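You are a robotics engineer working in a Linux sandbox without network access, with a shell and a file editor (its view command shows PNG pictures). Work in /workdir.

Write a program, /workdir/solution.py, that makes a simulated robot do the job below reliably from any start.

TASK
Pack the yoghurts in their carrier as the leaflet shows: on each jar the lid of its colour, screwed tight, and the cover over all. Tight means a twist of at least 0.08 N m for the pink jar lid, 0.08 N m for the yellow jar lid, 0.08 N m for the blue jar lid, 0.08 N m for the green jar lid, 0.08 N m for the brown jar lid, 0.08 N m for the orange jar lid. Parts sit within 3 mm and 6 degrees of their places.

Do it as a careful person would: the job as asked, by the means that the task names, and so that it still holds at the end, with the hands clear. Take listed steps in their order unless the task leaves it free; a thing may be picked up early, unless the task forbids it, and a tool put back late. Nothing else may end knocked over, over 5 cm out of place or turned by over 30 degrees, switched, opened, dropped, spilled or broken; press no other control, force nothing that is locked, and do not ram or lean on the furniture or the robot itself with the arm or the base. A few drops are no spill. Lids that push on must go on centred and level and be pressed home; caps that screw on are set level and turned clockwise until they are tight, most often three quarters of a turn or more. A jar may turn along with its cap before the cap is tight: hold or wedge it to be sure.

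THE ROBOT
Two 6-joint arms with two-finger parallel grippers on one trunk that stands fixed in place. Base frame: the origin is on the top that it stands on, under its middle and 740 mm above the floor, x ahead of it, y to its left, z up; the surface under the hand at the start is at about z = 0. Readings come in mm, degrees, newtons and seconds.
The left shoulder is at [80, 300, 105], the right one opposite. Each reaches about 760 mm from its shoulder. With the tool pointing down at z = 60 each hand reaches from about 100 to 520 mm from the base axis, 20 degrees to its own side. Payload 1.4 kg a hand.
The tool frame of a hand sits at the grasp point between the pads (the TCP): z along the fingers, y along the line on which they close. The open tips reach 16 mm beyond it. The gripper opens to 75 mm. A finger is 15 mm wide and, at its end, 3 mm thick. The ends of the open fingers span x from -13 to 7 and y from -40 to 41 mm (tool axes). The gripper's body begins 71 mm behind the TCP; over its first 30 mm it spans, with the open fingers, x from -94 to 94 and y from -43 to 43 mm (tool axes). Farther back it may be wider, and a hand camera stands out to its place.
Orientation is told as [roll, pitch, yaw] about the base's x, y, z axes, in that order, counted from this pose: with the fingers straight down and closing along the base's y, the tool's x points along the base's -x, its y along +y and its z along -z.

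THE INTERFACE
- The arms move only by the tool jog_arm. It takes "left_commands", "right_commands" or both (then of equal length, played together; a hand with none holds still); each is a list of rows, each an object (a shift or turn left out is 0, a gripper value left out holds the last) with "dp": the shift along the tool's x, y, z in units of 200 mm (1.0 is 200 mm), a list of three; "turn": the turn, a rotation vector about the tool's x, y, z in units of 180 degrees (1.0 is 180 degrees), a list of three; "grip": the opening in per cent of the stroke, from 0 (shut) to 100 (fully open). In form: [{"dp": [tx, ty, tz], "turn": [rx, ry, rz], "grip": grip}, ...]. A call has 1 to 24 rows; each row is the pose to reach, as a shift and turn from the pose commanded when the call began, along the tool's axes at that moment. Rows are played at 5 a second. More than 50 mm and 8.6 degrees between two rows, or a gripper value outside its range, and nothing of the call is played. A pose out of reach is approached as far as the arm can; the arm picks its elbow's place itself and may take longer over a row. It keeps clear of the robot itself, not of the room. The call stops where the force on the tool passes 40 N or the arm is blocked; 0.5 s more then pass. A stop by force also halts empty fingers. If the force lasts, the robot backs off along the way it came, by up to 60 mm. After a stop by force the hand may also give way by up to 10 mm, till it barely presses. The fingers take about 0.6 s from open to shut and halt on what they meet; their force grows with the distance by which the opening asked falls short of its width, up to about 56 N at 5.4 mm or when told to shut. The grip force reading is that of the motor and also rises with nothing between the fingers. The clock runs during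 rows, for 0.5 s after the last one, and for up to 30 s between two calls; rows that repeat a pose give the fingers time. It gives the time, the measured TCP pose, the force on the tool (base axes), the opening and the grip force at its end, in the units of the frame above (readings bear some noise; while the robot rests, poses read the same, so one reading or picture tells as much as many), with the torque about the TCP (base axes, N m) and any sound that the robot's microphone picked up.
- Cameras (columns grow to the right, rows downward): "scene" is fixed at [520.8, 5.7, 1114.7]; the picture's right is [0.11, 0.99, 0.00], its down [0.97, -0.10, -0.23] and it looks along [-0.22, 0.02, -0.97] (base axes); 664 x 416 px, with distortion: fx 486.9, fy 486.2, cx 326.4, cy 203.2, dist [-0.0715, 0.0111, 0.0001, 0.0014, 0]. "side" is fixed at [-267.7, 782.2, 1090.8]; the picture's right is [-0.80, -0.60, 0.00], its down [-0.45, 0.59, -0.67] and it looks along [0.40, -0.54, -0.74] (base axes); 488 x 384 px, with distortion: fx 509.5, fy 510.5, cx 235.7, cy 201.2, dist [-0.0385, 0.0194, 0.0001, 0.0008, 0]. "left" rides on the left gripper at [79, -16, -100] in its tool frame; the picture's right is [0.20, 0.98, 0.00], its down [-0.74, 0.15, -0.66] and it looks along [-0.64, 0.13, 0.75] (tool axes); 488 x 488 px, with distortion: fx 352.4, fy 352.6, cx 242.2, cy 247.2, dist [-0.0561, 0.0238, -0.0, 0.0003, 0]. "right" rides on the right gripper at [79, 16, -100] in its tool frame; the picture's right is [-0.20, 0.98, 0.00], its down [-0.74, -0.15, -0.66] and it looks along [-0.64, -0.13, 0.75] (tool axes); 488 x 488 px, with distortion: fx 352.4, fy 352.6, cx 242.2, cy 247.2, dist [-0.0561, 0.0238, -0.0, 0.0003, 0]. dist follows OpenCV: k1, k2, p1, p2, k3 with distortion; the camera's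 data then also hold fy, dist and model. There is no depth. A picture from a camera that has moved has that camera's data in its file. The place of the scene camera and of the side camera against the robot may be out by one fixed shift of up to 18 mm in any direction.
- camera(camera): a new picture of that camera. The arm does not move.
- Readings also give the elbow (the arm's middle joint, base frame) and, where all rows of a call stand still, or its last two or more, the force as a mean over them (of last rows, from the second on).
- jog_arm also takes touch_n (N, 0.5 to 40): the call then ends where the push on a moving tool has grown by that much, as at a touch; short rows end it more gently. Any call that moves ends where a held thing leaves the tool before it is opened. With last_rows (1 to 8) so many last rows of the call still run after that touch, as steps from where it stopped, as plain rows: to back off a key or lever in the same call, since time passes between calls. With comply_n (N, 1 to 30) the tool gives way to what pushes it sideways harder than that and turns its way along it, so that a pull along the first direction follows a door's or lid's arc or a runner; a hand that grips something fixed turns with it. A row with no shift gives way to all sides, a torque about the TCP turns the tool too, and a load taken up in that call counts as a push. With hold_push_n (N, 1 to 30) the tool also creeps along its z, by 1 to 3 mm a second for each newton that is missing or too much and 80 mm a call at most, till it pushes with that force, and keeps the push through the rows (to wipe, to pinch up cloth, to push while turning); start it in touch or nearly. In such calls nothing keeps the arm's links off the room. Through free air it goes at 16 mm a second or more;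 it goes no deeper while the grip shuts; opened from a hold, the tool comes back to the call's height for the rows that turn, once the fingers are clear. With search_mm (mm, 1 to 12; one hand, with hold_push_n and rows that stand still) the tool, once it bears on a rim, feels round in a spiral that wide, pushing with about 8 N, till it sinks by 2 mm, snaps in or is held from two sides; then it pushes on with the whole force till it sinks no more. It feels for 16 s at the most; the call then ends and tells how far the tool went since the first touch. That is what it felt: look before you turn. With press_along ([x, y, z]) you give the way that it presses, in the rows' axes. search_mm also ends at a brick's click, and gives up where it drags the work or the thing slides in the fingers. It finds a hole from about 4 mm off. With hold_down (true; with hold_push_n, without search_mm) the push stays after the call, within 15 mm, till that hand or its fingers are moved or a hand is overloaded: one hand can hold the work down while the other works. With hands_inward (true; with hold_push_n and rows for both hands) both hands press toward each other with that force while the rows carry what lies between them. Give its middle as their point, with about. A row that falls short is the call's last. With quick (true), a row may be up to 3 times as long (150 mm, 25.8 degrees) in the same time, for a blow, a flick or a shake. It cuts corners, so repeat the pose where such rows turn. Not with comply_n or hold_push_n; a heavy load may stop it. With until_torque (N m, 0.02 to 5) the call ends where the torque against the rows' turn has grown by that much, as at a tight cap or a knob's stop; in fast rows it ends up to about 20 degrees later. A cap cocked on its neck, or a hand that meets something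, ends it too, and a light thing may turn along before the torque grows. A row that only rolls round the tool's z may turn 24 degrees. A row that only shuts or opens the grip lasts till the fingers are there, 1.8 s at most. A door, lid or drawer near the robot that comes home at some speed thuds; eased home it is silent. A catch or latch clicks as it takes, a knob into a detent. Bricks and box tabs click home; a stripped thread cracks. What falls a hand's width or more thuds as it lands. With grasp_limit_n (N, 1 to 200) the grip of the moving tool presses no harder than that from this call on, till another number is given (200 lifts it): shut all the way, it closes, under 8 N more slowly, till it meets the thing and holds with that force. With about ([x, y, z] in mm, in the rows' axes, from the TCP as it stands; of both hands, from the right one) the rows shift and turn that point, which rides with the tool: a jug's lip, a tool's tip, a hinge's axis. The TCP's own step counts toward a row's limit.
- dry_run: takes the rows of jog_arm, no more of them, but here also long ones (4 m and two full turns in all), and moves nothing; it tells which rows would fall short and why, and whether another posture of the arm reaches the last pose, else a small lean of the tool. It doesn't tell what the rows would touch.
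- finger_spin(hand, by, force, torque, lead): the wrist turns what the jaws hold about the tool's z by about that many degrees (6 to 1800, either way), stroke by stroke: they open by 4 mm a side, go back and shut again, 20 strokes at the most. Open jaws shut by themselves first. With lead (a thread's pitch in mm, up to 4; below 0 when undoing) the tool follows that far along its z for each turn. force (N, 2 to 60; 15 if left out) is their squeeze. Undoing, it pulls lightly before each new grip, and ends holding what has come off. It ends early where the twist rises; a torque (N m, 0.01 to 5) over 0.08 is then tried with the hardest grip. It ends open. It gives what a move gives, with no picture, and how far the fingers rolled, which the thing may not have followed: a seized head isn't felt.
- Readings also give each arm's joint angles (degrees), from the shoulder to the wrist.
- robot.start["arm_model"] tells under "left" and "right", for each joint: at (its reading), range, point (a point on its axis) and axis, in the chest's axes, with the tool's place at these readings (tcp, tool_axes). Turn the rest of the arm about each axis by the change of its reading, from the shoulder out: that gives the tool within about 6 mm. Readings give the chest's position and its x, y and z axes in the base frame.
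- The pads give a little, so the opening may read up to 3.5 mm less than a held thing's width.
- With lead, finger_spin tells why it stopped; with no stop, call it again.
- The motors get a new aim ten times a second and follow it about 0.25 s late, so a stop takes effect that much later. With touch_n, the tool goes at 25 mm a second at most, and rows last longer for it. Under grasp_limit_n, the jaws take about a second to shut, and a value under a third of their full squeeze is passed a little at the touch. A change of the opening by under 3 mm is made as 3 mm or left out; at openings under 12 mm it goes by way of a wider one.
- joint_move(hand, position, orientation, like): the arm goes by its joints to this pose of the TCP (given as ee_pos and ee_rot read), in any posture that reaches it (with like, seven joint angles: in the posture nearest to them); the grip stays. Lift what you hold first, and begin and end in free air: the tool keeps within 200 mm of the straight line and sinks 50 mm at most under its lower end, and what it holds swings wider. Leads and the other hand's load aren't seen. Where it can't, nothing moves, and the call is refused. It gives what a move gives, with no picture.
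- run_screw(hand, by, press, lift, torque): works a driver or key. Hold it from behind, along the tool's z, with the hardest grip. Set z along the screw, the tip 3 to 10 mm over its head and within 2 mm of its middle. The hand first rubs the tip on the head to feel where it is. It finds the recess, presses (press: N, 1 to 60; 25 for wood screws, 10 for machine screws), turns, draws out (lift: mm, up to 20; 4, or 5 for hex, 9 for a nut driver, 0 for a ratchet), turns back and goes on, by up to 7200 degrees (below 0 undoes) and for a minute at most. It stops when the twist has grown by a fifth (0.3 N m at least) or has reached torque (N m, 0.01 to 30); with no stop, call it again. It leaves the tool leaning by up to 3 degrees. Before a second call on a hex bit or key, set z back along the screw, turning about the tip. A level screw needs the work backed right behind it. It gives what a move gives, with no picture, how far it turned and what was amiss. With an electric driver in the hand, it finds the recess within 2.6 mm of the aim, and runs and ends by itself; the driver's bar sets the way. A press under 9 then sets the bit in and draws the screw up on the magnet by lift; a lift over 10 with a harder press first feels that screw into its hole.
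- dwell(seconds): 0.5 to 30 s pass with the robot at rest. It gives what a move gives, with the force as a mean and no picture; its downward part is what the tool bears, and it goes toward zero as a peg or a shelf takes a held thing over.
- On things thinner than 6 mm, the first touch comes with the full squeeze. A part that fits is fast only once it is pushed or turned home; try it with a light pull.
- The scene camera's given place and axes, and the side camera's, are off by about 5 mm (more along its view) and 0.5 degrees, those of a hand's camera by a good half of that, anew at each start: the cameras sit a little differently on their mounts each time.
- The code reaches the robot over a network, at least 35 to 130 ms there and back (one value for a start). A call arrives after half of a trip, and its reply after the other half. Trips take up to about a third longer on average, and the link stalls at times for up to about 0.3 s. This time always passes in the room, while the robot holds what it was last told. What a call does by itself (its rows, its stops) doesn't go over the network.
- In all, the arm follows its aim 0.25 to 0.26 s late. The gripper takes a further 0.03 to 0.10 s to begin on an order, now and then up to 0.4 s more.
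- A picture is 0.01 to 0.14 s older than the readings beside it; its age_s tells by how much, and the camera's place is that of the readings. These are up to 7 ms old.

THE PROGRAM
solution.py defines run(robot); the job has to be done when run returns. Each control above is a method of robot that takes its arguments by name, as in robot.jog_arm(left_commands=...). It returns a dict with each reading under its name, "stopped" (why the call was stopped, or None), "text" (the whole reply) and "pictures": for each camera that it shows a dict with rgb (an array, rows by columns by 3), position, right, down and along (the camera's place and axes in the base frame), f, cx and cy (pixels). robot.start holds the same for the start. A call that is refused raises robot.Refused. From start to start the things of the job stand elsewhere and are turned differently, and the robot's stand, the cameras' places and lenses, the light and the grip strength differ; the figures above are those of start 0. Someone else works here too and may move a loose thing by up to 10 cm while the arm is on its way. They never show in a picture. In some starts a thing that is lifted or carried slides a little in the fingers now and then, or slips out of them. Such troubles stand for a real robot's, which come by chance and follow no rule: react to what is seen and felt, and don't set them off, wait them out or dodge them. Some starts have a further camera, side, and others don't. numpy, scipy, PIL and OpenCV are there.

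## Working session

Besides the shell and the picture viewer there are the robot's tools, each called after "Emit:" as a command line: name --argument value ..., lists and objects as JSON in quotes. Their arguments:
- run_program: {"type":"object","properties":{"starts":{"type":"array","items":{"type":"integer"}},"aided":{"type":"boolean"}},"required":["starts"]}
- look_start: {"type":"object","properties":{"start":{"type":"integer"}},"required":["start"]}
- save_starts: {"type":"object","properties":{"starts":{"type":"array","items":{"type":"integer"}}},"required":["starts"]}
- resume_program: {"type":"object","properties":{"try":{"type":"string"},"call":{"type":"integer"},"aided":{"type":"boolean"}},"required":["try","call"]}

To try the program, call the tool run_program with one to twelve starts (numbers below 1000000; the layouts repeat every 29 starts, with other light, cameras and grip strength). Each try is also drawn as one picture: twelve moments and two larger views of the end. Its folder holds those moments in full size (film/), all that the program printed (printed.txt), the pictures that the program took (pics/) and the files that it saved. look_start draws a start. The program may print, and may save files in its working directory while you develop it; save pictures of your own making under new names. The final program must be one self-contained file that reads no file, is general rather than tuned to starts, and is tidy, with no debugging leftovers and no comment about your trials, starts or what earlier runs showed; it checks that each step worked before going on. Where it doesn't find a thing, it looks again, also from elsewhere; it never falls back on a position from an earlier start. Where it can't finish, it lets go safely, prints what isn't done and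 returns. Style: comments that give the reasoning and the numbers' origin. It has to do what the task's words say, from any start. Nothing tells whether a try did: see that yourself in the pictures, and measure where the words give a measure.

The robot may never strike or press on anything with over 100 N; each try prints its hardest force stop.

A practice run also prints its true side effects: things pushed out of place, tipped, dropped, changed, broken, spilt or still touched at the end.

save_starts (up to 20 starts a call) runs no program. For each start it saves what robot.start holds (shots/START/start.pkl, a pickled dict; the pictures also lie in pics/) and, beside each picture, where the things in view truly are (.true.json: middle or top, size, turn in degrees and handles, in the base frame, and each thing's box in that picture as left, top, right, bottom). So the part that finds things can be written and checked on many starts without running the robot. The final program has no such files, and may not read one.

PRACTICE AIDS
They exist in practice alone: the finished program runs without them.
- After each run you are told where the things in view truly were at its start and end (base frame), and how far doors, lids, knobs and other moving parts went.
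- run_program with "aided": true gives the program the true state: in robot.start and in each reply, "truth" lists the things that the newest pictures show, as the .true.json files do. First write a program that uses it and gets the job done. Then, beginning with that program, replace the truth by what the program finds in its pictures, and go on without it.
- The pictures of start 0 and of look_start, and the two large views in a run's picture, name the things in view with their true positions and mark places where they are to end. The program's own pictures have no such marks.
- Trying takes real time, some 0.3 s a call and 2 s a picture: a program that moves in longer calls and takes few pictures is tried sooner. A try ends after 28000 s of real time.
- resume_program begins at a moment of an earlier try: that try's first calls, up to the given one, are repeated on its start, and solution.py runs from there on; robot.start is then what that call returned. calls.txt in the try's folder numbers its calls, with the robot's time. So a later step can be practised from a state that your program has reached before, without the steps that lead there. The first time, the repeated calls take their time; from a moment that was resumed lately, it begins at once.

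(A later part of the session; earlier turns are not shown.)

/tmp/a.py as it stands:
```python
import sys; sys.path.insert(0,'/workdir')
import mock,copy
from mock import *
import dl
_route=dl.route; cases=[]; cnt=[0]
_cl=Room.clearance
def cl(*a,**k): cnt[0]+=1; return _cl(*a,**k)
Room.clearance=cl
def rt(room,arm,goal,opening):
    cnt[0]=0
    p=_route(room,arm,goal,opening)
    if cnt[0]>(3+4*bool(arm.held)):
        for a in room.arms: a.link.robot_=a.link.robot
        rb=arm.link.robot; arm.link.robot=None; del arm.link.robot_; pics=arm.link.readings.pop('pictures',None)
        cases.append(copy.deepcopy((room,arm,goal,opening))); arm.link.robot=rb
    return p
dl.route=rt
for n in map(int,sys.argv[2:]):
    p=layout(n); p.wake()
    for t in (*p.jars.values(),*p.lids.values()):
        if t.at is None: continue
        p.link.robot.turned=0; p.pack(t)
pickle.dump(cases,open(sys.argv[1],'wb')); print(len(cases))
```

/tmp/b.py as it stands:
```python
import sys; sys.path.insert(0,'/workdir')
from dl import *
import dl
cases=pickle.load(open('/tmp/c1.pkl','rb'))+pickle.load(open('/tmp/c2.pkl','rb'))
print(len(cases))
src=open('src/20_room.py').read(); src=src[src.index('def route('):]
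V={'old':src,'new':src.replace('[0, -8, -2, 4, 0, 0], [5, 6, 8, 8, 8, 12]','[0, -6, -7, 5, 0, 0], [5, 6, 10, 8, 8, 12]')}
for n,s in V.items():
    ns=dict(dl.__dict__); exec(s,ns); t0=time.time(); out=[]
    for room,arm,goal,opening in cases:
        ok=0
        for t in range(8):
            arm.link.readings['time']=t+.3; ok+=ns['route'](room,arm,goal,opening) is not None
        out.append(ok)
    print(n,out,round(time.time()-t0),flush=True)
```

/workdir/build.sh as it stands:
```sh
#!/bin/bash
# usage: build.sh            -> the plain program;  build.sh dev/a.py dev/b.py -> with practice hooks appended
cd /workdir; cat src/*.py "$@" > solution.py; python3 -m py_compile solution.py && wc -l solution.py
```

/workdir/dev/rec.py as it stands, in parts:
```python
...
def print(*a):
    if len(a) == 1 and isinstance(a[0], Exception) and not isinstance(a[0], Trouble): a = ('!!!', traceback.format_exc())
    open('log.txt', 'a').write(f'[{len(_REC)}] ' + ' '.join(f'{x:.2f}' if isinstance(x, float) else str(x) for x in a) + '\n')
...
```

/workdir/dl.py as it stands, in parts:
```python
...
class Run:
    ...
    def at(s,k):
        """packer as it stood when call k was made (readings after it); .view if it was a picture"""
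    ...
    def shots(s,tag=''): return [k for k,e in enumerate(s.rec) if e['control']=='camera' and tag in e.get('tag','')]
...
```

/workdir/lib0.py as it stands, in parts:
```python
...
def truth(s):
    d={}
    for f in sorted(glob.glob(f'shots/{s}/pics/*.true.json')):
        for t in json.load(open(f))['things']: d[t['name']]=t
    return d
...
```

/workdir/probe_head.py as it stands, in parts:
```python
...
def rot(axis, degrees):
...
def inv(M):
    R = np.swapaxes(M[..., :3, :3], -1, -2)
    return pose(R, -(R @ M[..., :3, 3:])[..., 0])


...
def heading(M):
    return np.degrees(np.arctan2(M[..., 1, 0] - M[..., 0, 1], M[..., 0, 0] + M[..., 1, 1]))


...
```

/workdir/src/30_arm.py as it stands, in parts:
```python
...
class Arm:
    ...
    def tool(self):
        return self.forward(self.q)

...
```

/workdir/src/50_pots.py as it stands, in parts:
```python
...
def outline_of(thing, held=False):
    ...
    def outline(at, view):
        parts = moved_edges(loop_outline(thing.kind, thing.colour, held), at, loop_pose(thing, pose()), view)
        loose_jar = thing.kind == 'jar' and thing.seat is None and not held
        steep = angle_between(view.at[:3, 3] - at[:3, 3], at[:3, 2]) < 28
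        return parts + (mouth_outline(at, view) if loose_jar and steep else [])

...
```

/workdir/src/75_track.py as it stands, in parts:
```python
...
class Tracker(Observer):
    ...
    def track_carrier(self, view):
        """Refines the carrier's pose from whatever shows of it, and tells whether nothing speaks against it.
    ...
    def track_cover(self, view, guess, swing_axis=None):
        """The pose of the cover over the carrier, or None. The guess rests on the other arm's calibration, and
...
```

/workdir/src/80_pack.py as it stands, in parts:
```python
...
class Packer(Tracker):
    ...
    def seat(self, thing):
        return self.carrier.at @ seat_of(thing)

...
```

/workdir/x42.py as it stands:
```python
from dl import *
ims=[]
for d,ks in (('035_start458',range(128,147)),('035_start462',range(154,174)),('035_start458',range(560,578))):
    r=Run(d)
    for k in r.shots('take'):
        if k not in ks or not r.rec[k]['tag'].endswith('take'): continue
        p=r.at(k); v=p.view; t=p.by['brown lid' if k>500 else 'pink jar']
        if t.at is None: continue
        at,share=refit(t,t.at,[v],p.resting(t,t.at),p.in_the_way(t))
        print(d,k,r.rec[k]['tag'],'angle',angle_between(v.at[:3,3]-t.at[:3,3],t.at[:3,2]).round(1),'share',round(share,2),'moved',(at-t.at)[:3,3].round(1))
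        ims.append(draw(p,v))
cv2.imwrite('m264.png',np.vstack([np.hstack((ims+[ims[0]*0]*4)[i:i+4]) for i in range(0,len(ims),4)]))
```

```bash
cd /workdir && sed -i 's/at\[:3, 2\]) < 28$/at[:3, 2]) < 35/' src/50_pots.py && grep -n "steep =" src/50_pots.py && python3 x42.py && cat > x44.py <<'EOF'
from dl import *
def rel(p,at):
    T,C=p.truth['carrier cover'],p.truth['yoghurt carrier']
    y=C['yaw']+180*round((heading(p.carrier.at)-C['yaw'])/180)
    return ((inv(p.carrier.at)@at)[:3,3]-(np.array(T['centre'])-C['centre'])@rot(2,y)).round(1)
for d in sorted(glob.glob('/workdir/runs/'+sys.argv[1])):
    r=Run(d)
    for k in r.shots('watch_cover'):
        p=r.at(k); v=p.view; a=v.arm; h=[x for x in p.arms if x.held]
        if not h or 'carrier cover' not in p.truth or 'yoghurt carrier' not in p.truth: continue
        h=h[0]; guess=h.tool@h.grip
        if guess[2,3]<p.seat(p.cover)[2,3]+40: continue
        ok=p.track_carrier(v); c=p.track_cover(v,guess,h.tool)
        print(d[-4:],k,ok,None if c is None else rel(p,c),flush=True)
EOF
python3 x44.py '035_start4[56][72]'
```

```text
279:        steep = angle_between(view.at[:3, 3] - at[:3, 3], at[:3, 2]) < 35
035_start458 132 /pack/fetch/take angle 25.5 share 0.66 moved [ 0.1 -1.2  0.1]
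035_start458 142 /pack/fetch/take angle 26.7 share 0.68 moved [ 0.4 -0.   0.1]
035_start458 145 /pack/fetch/take angle 29.4 share 0.59 moved [ 0.7 -1.   0.5]
035_start462 156 /pack/fetch/take angle 25.1 share 0.74 moved [2.2 0.8 0.1]
035_start462 158 /pack/fetch/take angle 28.3 share 0.67 moved [0.4 0.3 0.3]
035_start462 169 /pack/fetch/take angle 26.0 share 0.7 moved [ 2.   0.3 -0.1]
035_start462 171 /pack/fetch/take angle 28.4 share 0.68 moved [ 1.7 -3.3  0.3]
035_start458 561 /pack/fetch/take angle 64.5 share 0.62 moved [ 0.1  0.7 -0.3]
035_start458 563 /pack/fetch/take angle 67.7 share 0.37 moved [-2. -1.  4.]
035_start458 574 /pack/fetch/take angle 64.1 share 0.58 moved [ 0.9 -0.5 -3.2]
035_start458 576 /pack/fetch/take angle 68.2 share 0.33 moved [-0.2 -1.3 -0.1]
t452 688 True [ 0.9  2.5 -3.2]
t452 693 True [-1.3  2.7 -2. ]
t452 697 True [-1.9  2.2 -1.6]
t457 750 True [-2.6  3.8 -0.7]
t457 755 True [ 0.1 -1.3 -1.9]
t457 762 True [ 1.4  1.7 -3.1]
t457 772 True [ 0.2 -1.2 -1.4]
t457 777 True [ 0.4 -0.8 -0.9]
t462 813 False [7.7 3.9 3.4]
t462 820 True [ 1.3 -2.  -0. ]
t462 827 False [-1.1 12.4  5.8]
t462 832 False [-1.2 12.   5.5]
t462 845 False [0.1 7.5 5.2]
t462 850 False [0.4 7.1 5.9]
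t462 863 False [ 1.9  4.9 -1.5]
t462 868 True [ 1.3  0.6 -3.9]
t462 872 True [ 0.2  0.8 -3.4]
t462 876 True [ 0.4  0.4 -3.7]
```

```bash
cd /workdir && ./build.sh && (time python3 mock.py 7 22 25) 2>&1 | tail -20
```

```text
2776 solution.py
7 pi:l0 ye:r60>(278,-130,t90)r60 bl:r15 gr:r45 br:l0 or:r15 pi:l30 ye:r20 bl:l20 gr:r30 br:r20 or:r10 C:l24 | 27s
22 pi:l30>(490,158,t0)l15 ye:r15 bl:r45 gr:r15 br:l15 or:r105~15>(252,-205,t90)r60 pi:r40 ye:r50>(290,-255,t0)r20 bl:r10>(165,-130,t0)r20 gr:r20 br:r50>(240,-230,t0)r20 or:r10 C:l36 | 42s
25 pi:l75~30>(265,195,t90)l45 ye:r45 bl:l105>(265,195,t90)l45 gr:r75>(252,-42,t90)l60 br:l15 or:r15 pi:r40 ye:l30 bl:r10>(165,-5,t0)r30 gr:r40 br:r20 or:r20 C:l30 | 42s

real	1m52.855s
user	1m51.824s
sys	0m1.373s
```

```bash
cd /workdir && rm -rf src_040 && cp -r src src_040 && cp solution.py sol_040.py && md5sum solution.py && grep -c "truth" solution.py; grep -n "open(\|pickle\|imwrite" solution.py | head
```

```text
92463e0e3d6eebab9416d701294afe01  solution.py
0
```

Emit:
run_program --starts '[474,475,476,477,478,479,480,481,482,483]'

```text
start 474: the program ran to its end; ended at 1297 s after 694 calls; force stops 0; side effects: none; picture: runs/040_start474/film.png
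truly, at the start (base frame, mm): yoghurt carrier middle [362.0, 57.0, 30.0], turned -90.0 degrees; pink yoghurt jar middle [167.0, 311.0, 38.0], turned 74.0 degrees; yellow yoghurt jar middle [444.0, -230.0, 50.0], turned -58.0 degrees; blue yoghurt jar middle [139.0, 436.0, 25.0], turned -180.0 degrees; green yoghurt jar middle [586.0, -159.0, 39.0], turned 165.0 degrees; brown yoghurt jar middle [291.0, 252.0, 50.0], turned -67.0 degrees; orange yoghurt jar middle [442.0, -148.0, 50.0], turned -6.0 degrees; carrier cover middle [421.0, 375.0, 56.0], turned -89.0 degrees; pink jar lid middle [511.0, 7.0, 20.0], turned 177.0 degrees; yellow jar lid middle [253.0, -272.0, 20.0], turned 163.0 degrees; blue jar lid middle [184.0, -268.0, 15.0], turned -94.0 degrees; green jar lid middle [333.0, -243.0, 20.0], turned 167.0 degrees; brown jar lid middle [554.0, -341.0, 15.0], turned -106.0 degrees; orange jar lid middle [191.0, -179.0, 16.0], turned -147.0 degrees; jar board middle [372.0, 57.0, 6.0], turned -90.0 degrees; yoghurt leaflet middle [701.0, 244.0, 133.0], turned -90.0 degrees
truly, at the end (base frame, mm): yoghurt carrier middle [362.0, 57.0, 30.0], turned -90.0 degrees; pink yoghurt jar middle [403.0, 134.0, 56.0], turned 180.0 degrees; yellow yoghurt jar middle [403.0, 58.0, 56.0], turned 0.0 degrees; blue yoghurt jar middle [403.0, -19.0, 56.0], turned -91.0 degrees; green yoghurt jar middle [322.0, 134.0, 56.0], turned -90.0 degrees; brown yoghurt jar middle [323.0, 58.0, 56.0], turned -180.0 degrees; orange yoghurt jar middle [323.0, -19.0, 56.0], turned 0.0 degrees; carrier cover middle [362.0, 58.0, 82.0], turned -90.0 degrees; pink jar lid middle [403.0, 134.0, 88.0], turned 180.0 degrees; yellow jar lid middle [403.0, 58.0, 88.0], turned 118.0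 degrees; blue jar lid middle [403.0, -19.0, 88.0], turned 154.0 degrees; green jar lid middle [322.0, 134.0, 88.0], turned 160.0 degrees; brown jar lid middle [323.0, 58.0, 88.0], turned -59.0 degrees; orange jar lid middle [323.0, -19.0, 88.0], turned -147.0 degrees; jar board middle [372.0, 57.0, 6.0], turned -90.0 degrees
the pink jar is not where it was
the blue lid stands on the rim
the brown lid is not where it was
All is packed.

start 475: the program ran to its end; ended at 1292 s after 679 calls; force stops 0; side effects: none; picture: runs/040_start475/film.png
truly, at the start (base frame, mm): yoghurt carrier middle [362.0, 26.0, 30.0], turned -90.0 degrees; pink yoghurt jar middle [160.0, 118.0, 38.0], turned 178.0 degrees; yellow yoghurt jar middle [451.0, -141.0, 50.0], turned 65.0 degrees; blue yoghurt jar middle [247.0, 236.0, 50.0], turned -22.0 degrees; green yoghurt jar middle [484.0, -411.0, 41.0], turned -63.0 degrees; brown yoghurt jar middle [144.0, 421.0, 25.0], turned -8.0 degrees; orange yoghurt jar middle [372.0, -264.0, 50.0], turned 60.0 degrees; carrier cover middle [447.0, 269.0, 56.0], turned 10.0 degrees; pink jar lid middle [554.0, -21.0, 16.0], turned -8.0 degrees; yellow jar lid middle [157.0, -81.0, 8.0], turned 20.0 degrees; blue jar lid middle [292.0, -145.0, 20.0], turned 23.0 degrees; green jar lid middle [380.0, -372.0, 20.0], turned -13.0 degrees; brown jar lid middle [550.0, -133.0, 17.0], turned 172.0 degrees; orange jar lid middle [221.0, 42.0, 20.0], turned 128.0 degrees; jar board middle [372.0, 26.0, 6.0], turned -90.0 degrees; yoghurt leaflet middle [701.0, 244.0, 133.0], turned -90.0 degrees
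truly, at the end (base frame, mm): yoghurt carrier middle [362.0, 26.0, 30.0], turned -90.0 degrees; pink yoghurt jar middle [403.0, 103.0, 56.0], turned 180.0 degrees; yellow yoghurt jar middle [403.0, 26.0, 56.0], turned 180.0 degrees; blue yoghurt jar middle [402.0, -49.0, 56.0], turned 90.0 degrees; green yoghurt jar middle [322.0, 103.0, 56.0], turned 0.0 degrees; brown yoghurt jar middle [321.0, 27.0, 56.0], turned -89.0 degrees; orange yoghurt jar middle [322.0, -50.0, 56.0], turned 90.0 degrees; carrier cover middle [363.0, 25.0, 82.0], turned -90.0 degrees; pink jar lid middle [403.0, 103.0, 88.0], turned -39.0 degrees; yellow jar lid middle [403.0, 26.0, 88.0], turned 81.0 degrees; blue jar lid middle [402.0, -49.0, 88.0], turned 82.0 degrees; green jar lid middle [322.0, 103.0, 88.0], turned 111.0 degrees; brown jar lid middle [321.0, 27.0, 88.0], turned 139.0 degrees; orange jar lid middle [322.0, -50.0, 88.0], turned -13.0 degrees; jar board middle [372.0, 26.0, 6.0], turned -90.0 degrees
the left arm was stopped: stopped in row 1 (left hand): the held thing left the tool; the commanded pose is now the measured one
there is no way to take the brown jar
the brown jar is not seen in its pocket
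the right arm was stopped: stopped in row 4 (right hand): the held thing left the tool; the commanded pose is now the measured one
All is packed.

start 476: the program ran to its end; ended at 1145 s after 583 calls; force stops 0; side effects: none; picture: runs/040_start476/film.png
truly, at the start (base frame, mm): yoghurt carrier middle [362.0, 26.0, 30.0], turned -90.0 degrees; pink yoghurt jar middle [302.0, 258.0, 50.0], turned -130.0 degrees; yellow yoghurt jar middle [429.0, -235.0, 50.0], turned 71.0 degrees; blue yoghurt jar middle [171.0, 170.0, 38.0], turned -150.0 degrees; green yoghurt jar middle [432.0, -403.0, 42.0], turned -89.0 degrees; brown yoghurt jar middle [178.0, 371.0, 44.0], turned -131.0 degrees; orange yoghurt jar middle [444.0, -150.0, 50.0], turned 13.0 degrees; carrier cover middle [471.0, 323.0, 56.0], turned 85.0 degrees; pink jar lid middle [534.0, -243.0, 20.0], turned -6.0 degrees; yellow jar lid middle [297.0, -248.0, 20.0], turned 129.0 degrees; blue jar lid middle [183.0, 85.0, 15.0], turned -60.0 degrees; green jar lid middle [493.0, -70.0, 20.0], turned 86.0 degrees; brown jar lid middle [360.0, -365.0, 20.0], turned 24.0 degrees; orange jar lid middle [165.0, -181.0, 8.0], turned -17.0 degrees; jar board middle [372.0, 26.0, 6.0], turned -90.0 degrees; yoghurt leaflet middle [701.0, 244.0, 133.0], turned -90.0 degrees
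truly, at the end (base frame, mm): yoghurt carrier middle [362.0, 26.0, 30.0], turned -90.0 degrees; pink yoghurt jar middle [401.0, 103.0, 56.0], turned -180.0 degrees; yellow yoghurt jar middle [401.0, 27.0, 56.0], turned 90.0 degrees; blue yoghurt jar middle [402.0, -49.0, 56.0], turned 90.0 degrees; green yoghurt jar middle [323.0, 103.0, 56.0], turned 0.0 degrees; brown yoghurt jar middle [322.0, 27.0, 56.0], turned 90.0 degrees; orange yoghurt jar middle [323.0, -49.0, 56.0], turned 90.0 degrees; carrier cover middle [361.0, 27.0, 82.0], turned 90.0 degrees; pink jar lid middle [401.0, 103.0, 88.0], turned 2.0 degrees; yellow jar lid middle [401.0, 27.0, 88.0], turned -170.0 degrees; blue jar lid middle [402.0, -49.0, 88.0], turned -135.0 degrees; green jar lid middle [323.0, 103.0, 88.0], turned 67.0 degrees; brown jar lid middle [322.0, 27.0, 88.0], turned 115.0 degrees; orange jar lid middle [323.0, -49.0, 88.0], turned 20.0 degrees; jar board middle [372.0, 26.0, 6.0], turned -90.0 degrees
All is packed.

start 477: the program ran to its end; ended at 1203 s after 626 calls; force stops 0; side effects: none; picture: runs/040_start477/film.png
truly, at the start (base frame, mm): yoghurt carrier middle [362.0, 26.0, 30.0], turned -90.0 degrees; pink yoghurt jar middle [136.0, 51.0, 25.0], turned -2.0 degrees; yellow yoghurt jar middle [525.0, -228.0, 50.0], turned -80.0 degrees; blue yoghurt jar middle [238.0, 423.0, 50.0], turned 47.0 degrees; green yoghurt jar middle [484.0, -357.0, 50.0], turned 20.0 degrees; brown yoghurt jar middle [135.0, 165.0, 25.0], turned 72.0 degrees; orange yoghurt jar middle [446.0, -233.0, 50.0], turned 158.0 degrees; carrier cover middle [454.0, 352.0, 56.0], turned -19.0 degrees; pink jar lid middle [516.0, -68.0, 20.0], turned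 102.0 degrees; yellow jar lid middle [209.0, -383.0, 15.0], turned 171.0 degrees; blue jar lid middle [247.0, -183.0, 20.0], turned 89.0 degrees; green jar lid middle [399.0, -323.0, 20.0], turned 82.0 degrees; brown jar lid middle [387.0, -157.0, 20.0], turned -101.0 degrees; orange jar lid middle [164.0, -156.0, 8.0], turned -83.0 degrees; jar board middle [372.0, 26.0, 6.0], turned -90.0 degrees; yoghurt leaflet middle [709.0, 245.0, 133.0], turned -90.0 degrees
truly, at the end (base frame, mm): yoghurt carrier middle [362.0, 26.0, 30.0], turned -90.0 degrees; pink yoghurt jar middle [402.0, 102.0, 56.0], turned 0.0 degrees; yellow yoghurt jar middle [402.0, 27.0, 56.0], turned 0.0 degrees; blue yoghurt jar middle [402.0, -49.0, 56.0], turned 90.0 degrees; green yoghurt jar middle [321.0, 103.0, 56.0], turned 90.0 degrees; brown yoghurt jar middle [322.0, 27.0, 56.0], turned -90.0 degrees; orange yoghurt jar middle [322.0, -49.0, 56.0], turned -180.0 degrees; carrier cover middle [362.0, 25.0, 82.0], turned -90.0 degrees; pink jar lid middle [402.0, 102.0, 88.0], turned 83.0 degrees; yellow jar lid middle [402.0, 27.0, 88.0], turned -94.0 degrees; blue jar lid middle [402.0, -49.0, 88.0], turned 123.0 degrees; green jar lid middle [321.0, 103.0, 88.0], turned 81.0 degrees; brown jar lid middle [322.0, 27.0, 88.0], turned -152.0 degrees; orange jar lid middle [322.0, -49.0, 88.0], turned 129.0 degrees; jar board middle [372.0, 26.0, 6.0], turned -90.0 degrees
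the yellow jar is not where it was
the yellow jar is not where it was
there is no way to take the brown jar
All is packed.

start 478: the program ran to its end; ended at 1225 s after 610 calls; force stops 0; side effects: none; picture: runs/040_start478/film.png
truly, at the start (base frame, mm): yoghurt carrier middle [367.0, 50.0, 30.0], turned -91.0 degrees; pink yoghurt jar middle [219.0, 398.0, 50.0], turned -42.0 degrees; yellow yoghurt jar middle [545.0, 57.0, 50.0], turned -62.0 degrees; blue yoghurt jar middle [178.0, 109.0, 38.0], turned 11.0 degrees; green yoghurt jar middle [495.0, -405.0, 25.0], turned 154.0 degrees; brown yoghurt jar middle [242.0, 215.0, 50.0], turned -69.0 degrees; orange yoghurt jar middle [528.0, -100.0, 50.0], turned 78.0 degrees; carrier cover middle [422.0, 396.0, 56.0], turned 11.0 degrees; pink jar lid middle [361.0, -332.0, 20.0], turned 103.0 degrees; yellow jar lid middle [265.0, -217.0, 20.0], turned -177.0 degrees; blue jar lid middle [210.0, -26.0, 20.0], turned 39.0 degrees; green jar lid middle [440.0, -295.0, 20.0], turned -68.0 degrees; brown jar lid middle [528.0, -252.0, 20.0], turned 97.0 degrees; orange jar lid middle [171.0, -135.0, 8.0], turned -71.0 degrees; jar board middle [377.0, 50.0, 6.0], turned -91.0 degrees; yoghurt leaflet middle [701.0, 244.0, 133.0], turned -90.0 degrees
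truly, at the end (base frame, mm): yoghurt carrier middle [367.0, 50.0, 30.0], turned -91.0 degrees; pink yoghurt jar middle [408.0, 126.0, 56.0], turned 179.0 degrees; yellow yoghurt jar middle [406.0, 49.0, 56.0], turned -92.0 degrees; blue yoghurt jar middle [406.0, -26.0, 56.0], turned -91.0 degrees; green yoghurt jar middle [328.0, 128.0, 56.0], turned -1.0 degrees; brown yoghurt jar middle [327.0, 52.0, 56.0], turned -1.0 degrees; orange yoghurt jar middle [325.0, -24.0, 56.0], turned 88.0 degrees; carrier cover middle [366.0, 49.0, 82.0], turned -91.0 degrees; pink jar lid middle [408.0, 126.0, 88.0], turned -177.0 degrees; yellow jar lid middle [406.0, 49.0, 88.0], turned 100.0 degrees; blue jar lid middle [406.0, -26.0, 88.0], turned -99.0 degrees; green jar lid middle [328.0, 128.0, 88.0], turned -75.0 degrees; brown jar lid middle [327.0, 52.0, 88.0], turned 79.0 degrees; orange jar lid middle [325.0, -24.0, 88.0], turned 134.0 degrees; jar board middle [377.0, 50.0, 6.0], turned -91.0 degrees
All is packed.

start 479: the program ran to its end; ended at 1532 s after 779 calls; force stops 0; side effects: none; picture: runs/040_start479/film.png
truly, at the start (base frame, mm): yoghurt carrier middle [364.0, 28.0, 30.0], turned -90.0 degrees; pink yoghurt jar middle [143.0, 365.0, 25.0], turned 26.0 degrees; yellow yoghurt jar middle [588.0, -82.0, 45.0], turned 62.0 degrees; blue yoghurt jar middle [160.0, 139.0, 38.0], turned 50.0 degrees; green yoghurt jar middle [517.0, -357.0, 50.0], turned -64.0 degrees; brown yoghurt jar middle [170.0, 256.0, 42.0], turned 49.0 degrees; orange yoghurt jar middle [585.0, -213.0, 39.0], turned -172.0 degrees; carrier cover middle [446.0, 300.0, 56.0], turned -90.0 degrees; pink jar lid middle [345.0, -152.0, 20.0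], turned 4.0 degrees; yellow jar lid middle [198.0, -219.0, 18.0], turned -172.0 degrees; blue jar lid middle [188.0, 24.0, 15.0], turned 122.0 degrees; green jar lid middle [403.0, -255.0, 20.0], turned 42.0 degrees; brown jar lid middle [386.0, -368.0, 20.0], turned -121.0 degrees; orange jar lid middle [284.0, -358.0, 20.0], turned -176.0 degrees; jar board middle [374.0, 28.0, 6.0], turned -90.0 degrees; yoghurt leaflet middle [695.0, 249.0, 133.0], turned -93.0 degrees
truly, at the end (base frame, mm): yoghurt carrier middle [365.0, 28.0, 30.0], turned -90.0 degrees; pink yoghurt jar middle [406.0, 104.0, 56.0], turned 0.0 degrees; yellow yoghurt jar middle [406.0, 28.0, 56.0], turned 89.0 degrees; blue yoghurt jar middle [404.0, -47.0, 56.0], turned 0.0 degrees; green yoghurt jar middle [325.0, 105.0, 56.0], turned 90.0 degrees; brown yoghurt jar middle [324.0, 29.0, 56.0], turned -90.0 degrees; orange yoghurt jar middle [324.0, -48.0, 56.0], turned -90.0 degrees; carrier cover middle [365.0, 29.0, 82.0], turned -90.0 degrees; pink jar lid middle [406.0, 104.0, 88.0], turned -48.0 degrees; yellow jar lid middle [406.0, 28.0, 88.0], turned 96.0 degrees; blue jar lid middle [404.0, -47.0, 88.0], turned 41.0 degrees; green jar lid middle [325.0, 105.0, 88.0], turned 132.0 degrees; brown jar lid middle [324.0, 29.0, 88.0], turned -128.0 degrees; orange jar lid middle [324.0, -48.0, 88.0], turned 168.0 degrees; jar board middle [375.0, 28.0, 6.0], turned -90.0 degrees
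the brown jar is not where it was
the brown jar is not where it was
All is packed.

start 480: the program ran to its end; ended at 1341 s after 705 calls; force stops 0; side effects: none; picture: runs/040_start480/film.png
truly, at the start (base frame, mm): yoghurt carrier middle [362.0, 26.0, 30.0], turned -90.0 degrees; pink yoghurt jar middle [205.0, 202.0, 50.0], turned -118.0 degrees; yellow yoghurt jar middle [540.0, -327.0, 50.0], turned 165.0 degrees; blue yoghurt jar middle [203.0, -2.0, 50.0], turned 109.0 degrees; green yoghurt jar middle [483.0, -151.0, 50.0], turned -65.0 degrees; brown yoghurt jar middle [143.0, 362.0, 25.0], turned 97.0 degrees; orange yoghurt jar middle [586.0, -254.0, 41.0], turned 64.0 degrees; carrier cover middle [442.0, 298.0, 56.0], turned -90.0 degrees; pink jar lid middle [549.0, 27.0, 18.0], turned -119.0 degrees; yellow jar lid middle [247.0, -341.0, 20.0], turned 134.0 degrees; blue jar lid middle [163.0, -93.0, 8.0], turned 37.0 degrees; green jar lid middle [372.0, -244.0, 20.0], turned -90.0 degrees; brown jar lid middle [402.0, -324.0, 20.0], turned -33.0 degrees; orange jar lid middle [247.0, -137.0, 20.0], turned 166.0 degrees; jar board middle [372.0, 26.0, 6.0], turned -90.0 degrees; yoghurt leaflet middle [701.0, 244.0, 133.0], turned -90.0 degrees
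truly, at the end (base frame, mm): yoghurt carrier middle [362.0, 26.0, 30.0], turned -90.0 degrees; pink yoghurt jar middle [403.0, 103.0, 56.0], turned -90.0 degrees; yellow yoghurt jar middle [402.0, 26.0, 56.0], turned -90.0 degrees; blue yoghurt jar middle [403.0, -49.0, 56.0], turned 90.0 degrees; green yoghurt jar middle [322.0, 103.0, 56.0], turned -90.0 degrees; brown yoghurt jar middle [323.0, 25.0, 56.0], turned -90.0 degrees; orange yoghurt jar middle [323.0, -49.0, 56.0], turned 180.0 degrees; carrier cover middle [362.0, 26.0, 82.0], turned -90.0 degrees; pink jar lid middle [403.0, 103.0, 88.0], turned -157.0 degrees; yellow jar lid middle [402.0, 26.0, 88.0], turned 175.0 degrees; blue jar lid middle [403.0, -49.0, 88.0], turned 38.0 degrees; green jar lid middle [322.0, 103.0, 88.0], turned -56.0 degrees; brown jar lid middle [323.0, 25.0, 88.0], turned 53.0 degrees; orange jar lid middle [323.0, -49.0, 88.0], turned 149.0 degrees; jar board middle [372.0, 26.0, 6.0], turned -90.0 degrees
the brown jar sticks in its pocket
the right arm was stopped: stopped in row 6 (right hand): the held thing left the tool; the commanded pose is now the measured one
the yellow lid is not where it was
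All is packed.

start 481: the program ran to its end; ended at 1258 s after 608 calls; force stops 0; side effects: none; picture: runs/040_start481/film.png
truly, at the start (base frame, mm): yoghurt carrier middle [468.0, 102.0, 29.0], turned -1.0 degrees; pink yoghurt jar middle [169.0, 190.0, 43.0], turned 29.0 degrees; yellow yoghurt jar middle [502.0, -68.0, 50.0], turned -164.0 degrees; blue yoghurt jar middle [204.0, 411.0, 50.0], turned -76.0 degrees; green yoghurt jar middle [359.0, -261.0, 50.0], turned -102.0 degrees; brown yoghurt jar middle [272.0, 193.0, 50.0], turned -161.0 degrees; orange yoghurt jar middle [481.0, -404.0, 43.0], turned 16.0 degrees; carrier cover middle [437.0, 345.0, 56.0], turned -176.0 degrees; pink jar lid middle [350.0, -64.0, 20.0], turned 132.0 degrees; yellow jar lid middle [192.0, -156.0, 17.0], turned -166.0 degrees; blue jar lid middle [268.0, -20.0, 20.0], turned 85.0 degrees; green jar lid middle [404.0, -333.0, 20.0], turned 96.0 degrees; brown jar lid middle [510.0, -244.0, 20.0], turned -121.0 degrees; orange jar lid middle [192.0, -11.0, 16.0], turned -16.0 degrees; jar board middle [372.0, 26.0, 6.0], turned -90.0 degrees; yoghurt leaflet middle [701.0, 244.0, 133.0], turned -90.0 degrees
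truly, at the end (base frame, mm): yoghurt carrier middle [468.0, 101.0, 29.0], turned -2.0 degrees; pink yoghurt jar middle [393.0, 143.0, 55.0], turned -92.0 degrees; yellow yoghurt jar middle [470.0, 141.0, 54.0], turned -91.0 degrees; blue yoghurt jar middle [546.0, 139.0, 53.0], turned 178.0 degrees; green yoghurt jar middle [391.0, 64.0, 55.0], turned -2.0 degrees; brown yoghurt jar middle [467.0, 62.0, 54.0], turned 89.0 degrees; orange yoghurt jar middle [543.0, 59.0, 53.0], turned 178.0 degrees; carrier cover middle [468.0, 101.0, 81.0], turned 179.0 degrees; pink jar lid middle [393.0, 143.0, 88.0], turned 63.0 degrees; yellow jar lid middle [471.0, 141.0, 87.0], turned -133.0 degrees; blue jar lid middle [547.0, 139.0, 86.0], turned 118.0 degrees; green jar lid middle [392.0, 64.0, 88.0], turned 83.0 degrees; brown jar lid middle [467.0, 62.0, 87.0], turned -77.0 degrees; orange jar lid middle [544.0, 59.0, 86.0], turned 15.0 degrees; jar board middle [372.0, 26.0, 6.0], turned -90.0 degrees
the brown jar is not seen in its pocket
the pink lid is not where it was
All is packed.

start 482: the program ran to its end; ended at 1248 s after 650 calls; force stops 0; side effects: none; picture: runs/040_start482/film.png
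truly, at the start (base frame, mm): yoghurt carrier middle [362.0, 26.0, 30.0], turned -90.0 degrees; pink yoghurt jar middle [235.0, 356.0, 50.0], turned -27.0 degrees; yellow yoghurt jar middle [592.0, -193.0, 42.0], turned -91.0 degrees; blue yoghurt jar middle [176.0, 132.0, 44.0], turned 137.0 degrees; green yoghurt jar middle [588.0, -107.0, 42.0], turned -20.0 degrees; brown yoghurt jar middle [170.0, 257.0, 38.0], turned 58.0 degrees; orange yoghurt jar middle [541.0, -5.0, 50.0], turned 50.0 degrees; carrier cover middle [453.0, 347.0, 56.0], turned 167.0 degrees; pink jar lid middle [436.0, -136.0, 20.0], turned 103.0 degrees; yellow jar lid middle [184.0, -243.0, 15.0], turned 84.0 degrees; blue jar lid middle [208.0, -92.0, 20.0], turned -109.0 degrees; green jar lid middle [447.0, -249.0, 20.0], turned 42.0 degrees; brown jar lid middle [417.0, -372.0, 20.0], turned 149.0 degrees; orange jar lid middle [231.0, -168.0, 20.0], turned 93.0 degrees; jar board middle [372.0, 26.0, 6.0], turned -90.0 degrees; yoghurt leaflet middle [701.0, 244.0, 133.0], turned -90.0 degrees
truly, at the end (base frame, mm): yoghurt carrier middle [362.0, 26.0, 30.0], turned -90.0 degrees; pink yoghurt jar middle [402.0, 103.0, 56.0], turned 0.0 degrees; yellow yoghurt jar middle [402.0, 26.0, 56.0], turned 0.0 degrees; blue yoghurt jar middle [402.0, -49.0, 56.0], turned 0.0 degrees; green yoghurt jar middle [321.0, 103.0, 56.0], turned 0.0 degrees; brown yoghurt jar middle [322.0, 27.0, 56.0], turned 90.0 degrees; orange yoghurt jar middle [322.0, -50.0, 56.0], turned 0.0 degrees; carrier cover middle [362.0, 27.0, 82.0], turned 90.0 degrees; pink jar lid middle [402.0, 103.0, 88.0], turned 50.0 degrees; yellow jar lid middle [402.0, 26.0, 88.0], turned 44.0 degrees; blue jar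 lid middle [402.0, -49.0, 88.0], turned -109.0 degrees; green jar lid middle [321.0, 103.0, 88.0], turned 7.0 degrees; brown jar lid middle [322.0, 27.0, 88.0], turned -122.0 degrees; orange jar lid middle [322.0, -50.0, 88.0], turned 83.0 degrees; jar board middle [372.0, 26.0, 6.0], turned -90.0 degrees
All is packed.

start 483: the program ran to its end; ended at 1444 s after 779 calls; force stops 0; side effects: none; picture: runs/040_start483/film.png
truly, at the start (base frame, mm): yoghurt carrier middle [352.0, 24.0, 30.0], turned -91.0 degrees; pink yoghurt jar middle [139.0, 260.0, 25.0], turned 10.0 degrees; yellow yoghurt jar middle [583.0, -315.0, 38.0], turned -92.0 degrees; blue yoghurt jar middle [157.0, -12.0, 42.0], turned 152.0 degrees; green yoghurt jar middle [427.0, -364.0, 50.0], turned -71.0 degrees; brown yoghurt jar middle [271.0, 235.0, 50.0], turned -65.0 degrees; orange yoghurt jar middle [509.0, 8.0, 50.0], turned -139.0 degrees; carrier cover middle [438.0, 294.0, 56.0], turned -91.0 degrees; pink jar lid middle [328.0, -338.0, 20.0], turned 164.0 degrees; yellow jar lid middle [162.0, -252.0, 14.0], turned 148.0 degrees; blue jar lid middle [215.0, -387.0, 16.0], turned 121.0 degrees; green jar lid middle [478.0, -103.0, 20.0], turned -58.0 degrees; brown jar lid middle [443.0, -241.0, 20.0], turned -50.0 degrees; orange jar lid middle [185.0, 105.0, 17.0], turned -82.0 degrees; yoghurt leaflet middle [692.0, 252.0, 133.0], turned -90.0 degrees; jar board middle [362.0, 24.0, 6.0], turned -91.0 degrees
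truly, at the end (base frame, mm): yoghurt carrier middle [352.0, 24.0, 30.0], turned -91.0 degrees; pink yoghurt jar middle [393.0, 100.0, 56.0], turned -91.0 degrees; yellow yoghurt jar middle [392.0, 24.0, 56.0], turned -91.0 degrees; blue yoghurt jar middle [390.0, -52.0, 56.0], turned -1.0 degrees; green yoghurt jar middle [313.0, 101.0, 56.0], turned 88.0 degrees; brown yoghurt jar middle [312.0, 26.0, 56.0], turned 179.0 degrees; orange yoghurt jar middle [310.0, -51.0, 56.0], turned -91.0 degrees; carrier cover middle [352.0, 25.0, 82.0], turned -91.0 degrees; pink jar lid middle [393.0, 100.0, 88.0], turned -107.0 degrees; yellow jar lid middle [392.0, 24.0, 88.0], turned 165.0 degrees; blue jar lid middle [390.0, -52.0, 88.0], turned -116.0 degrees; green jar lid middle [313.0, 101.0, 88.0], turned -72.0 degrees; brown jar lid middle [312.0, 26.0, 88.0], turned 9.0 degrees; orange jar lid middle [310.0, -51.0, 88.0], turned 164.0 degrees; jar board middle [362.0, 24.0, 6.0], turned -91.0 degrees
the left arm was stopped: a row fell short
the right arm was stopped: stopped in row 7 (right hand): the held thing left the tool; the commanded pose is now the measured one
there is no room to turn the green lid
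the brown lid is not where it was
All is packed.
```

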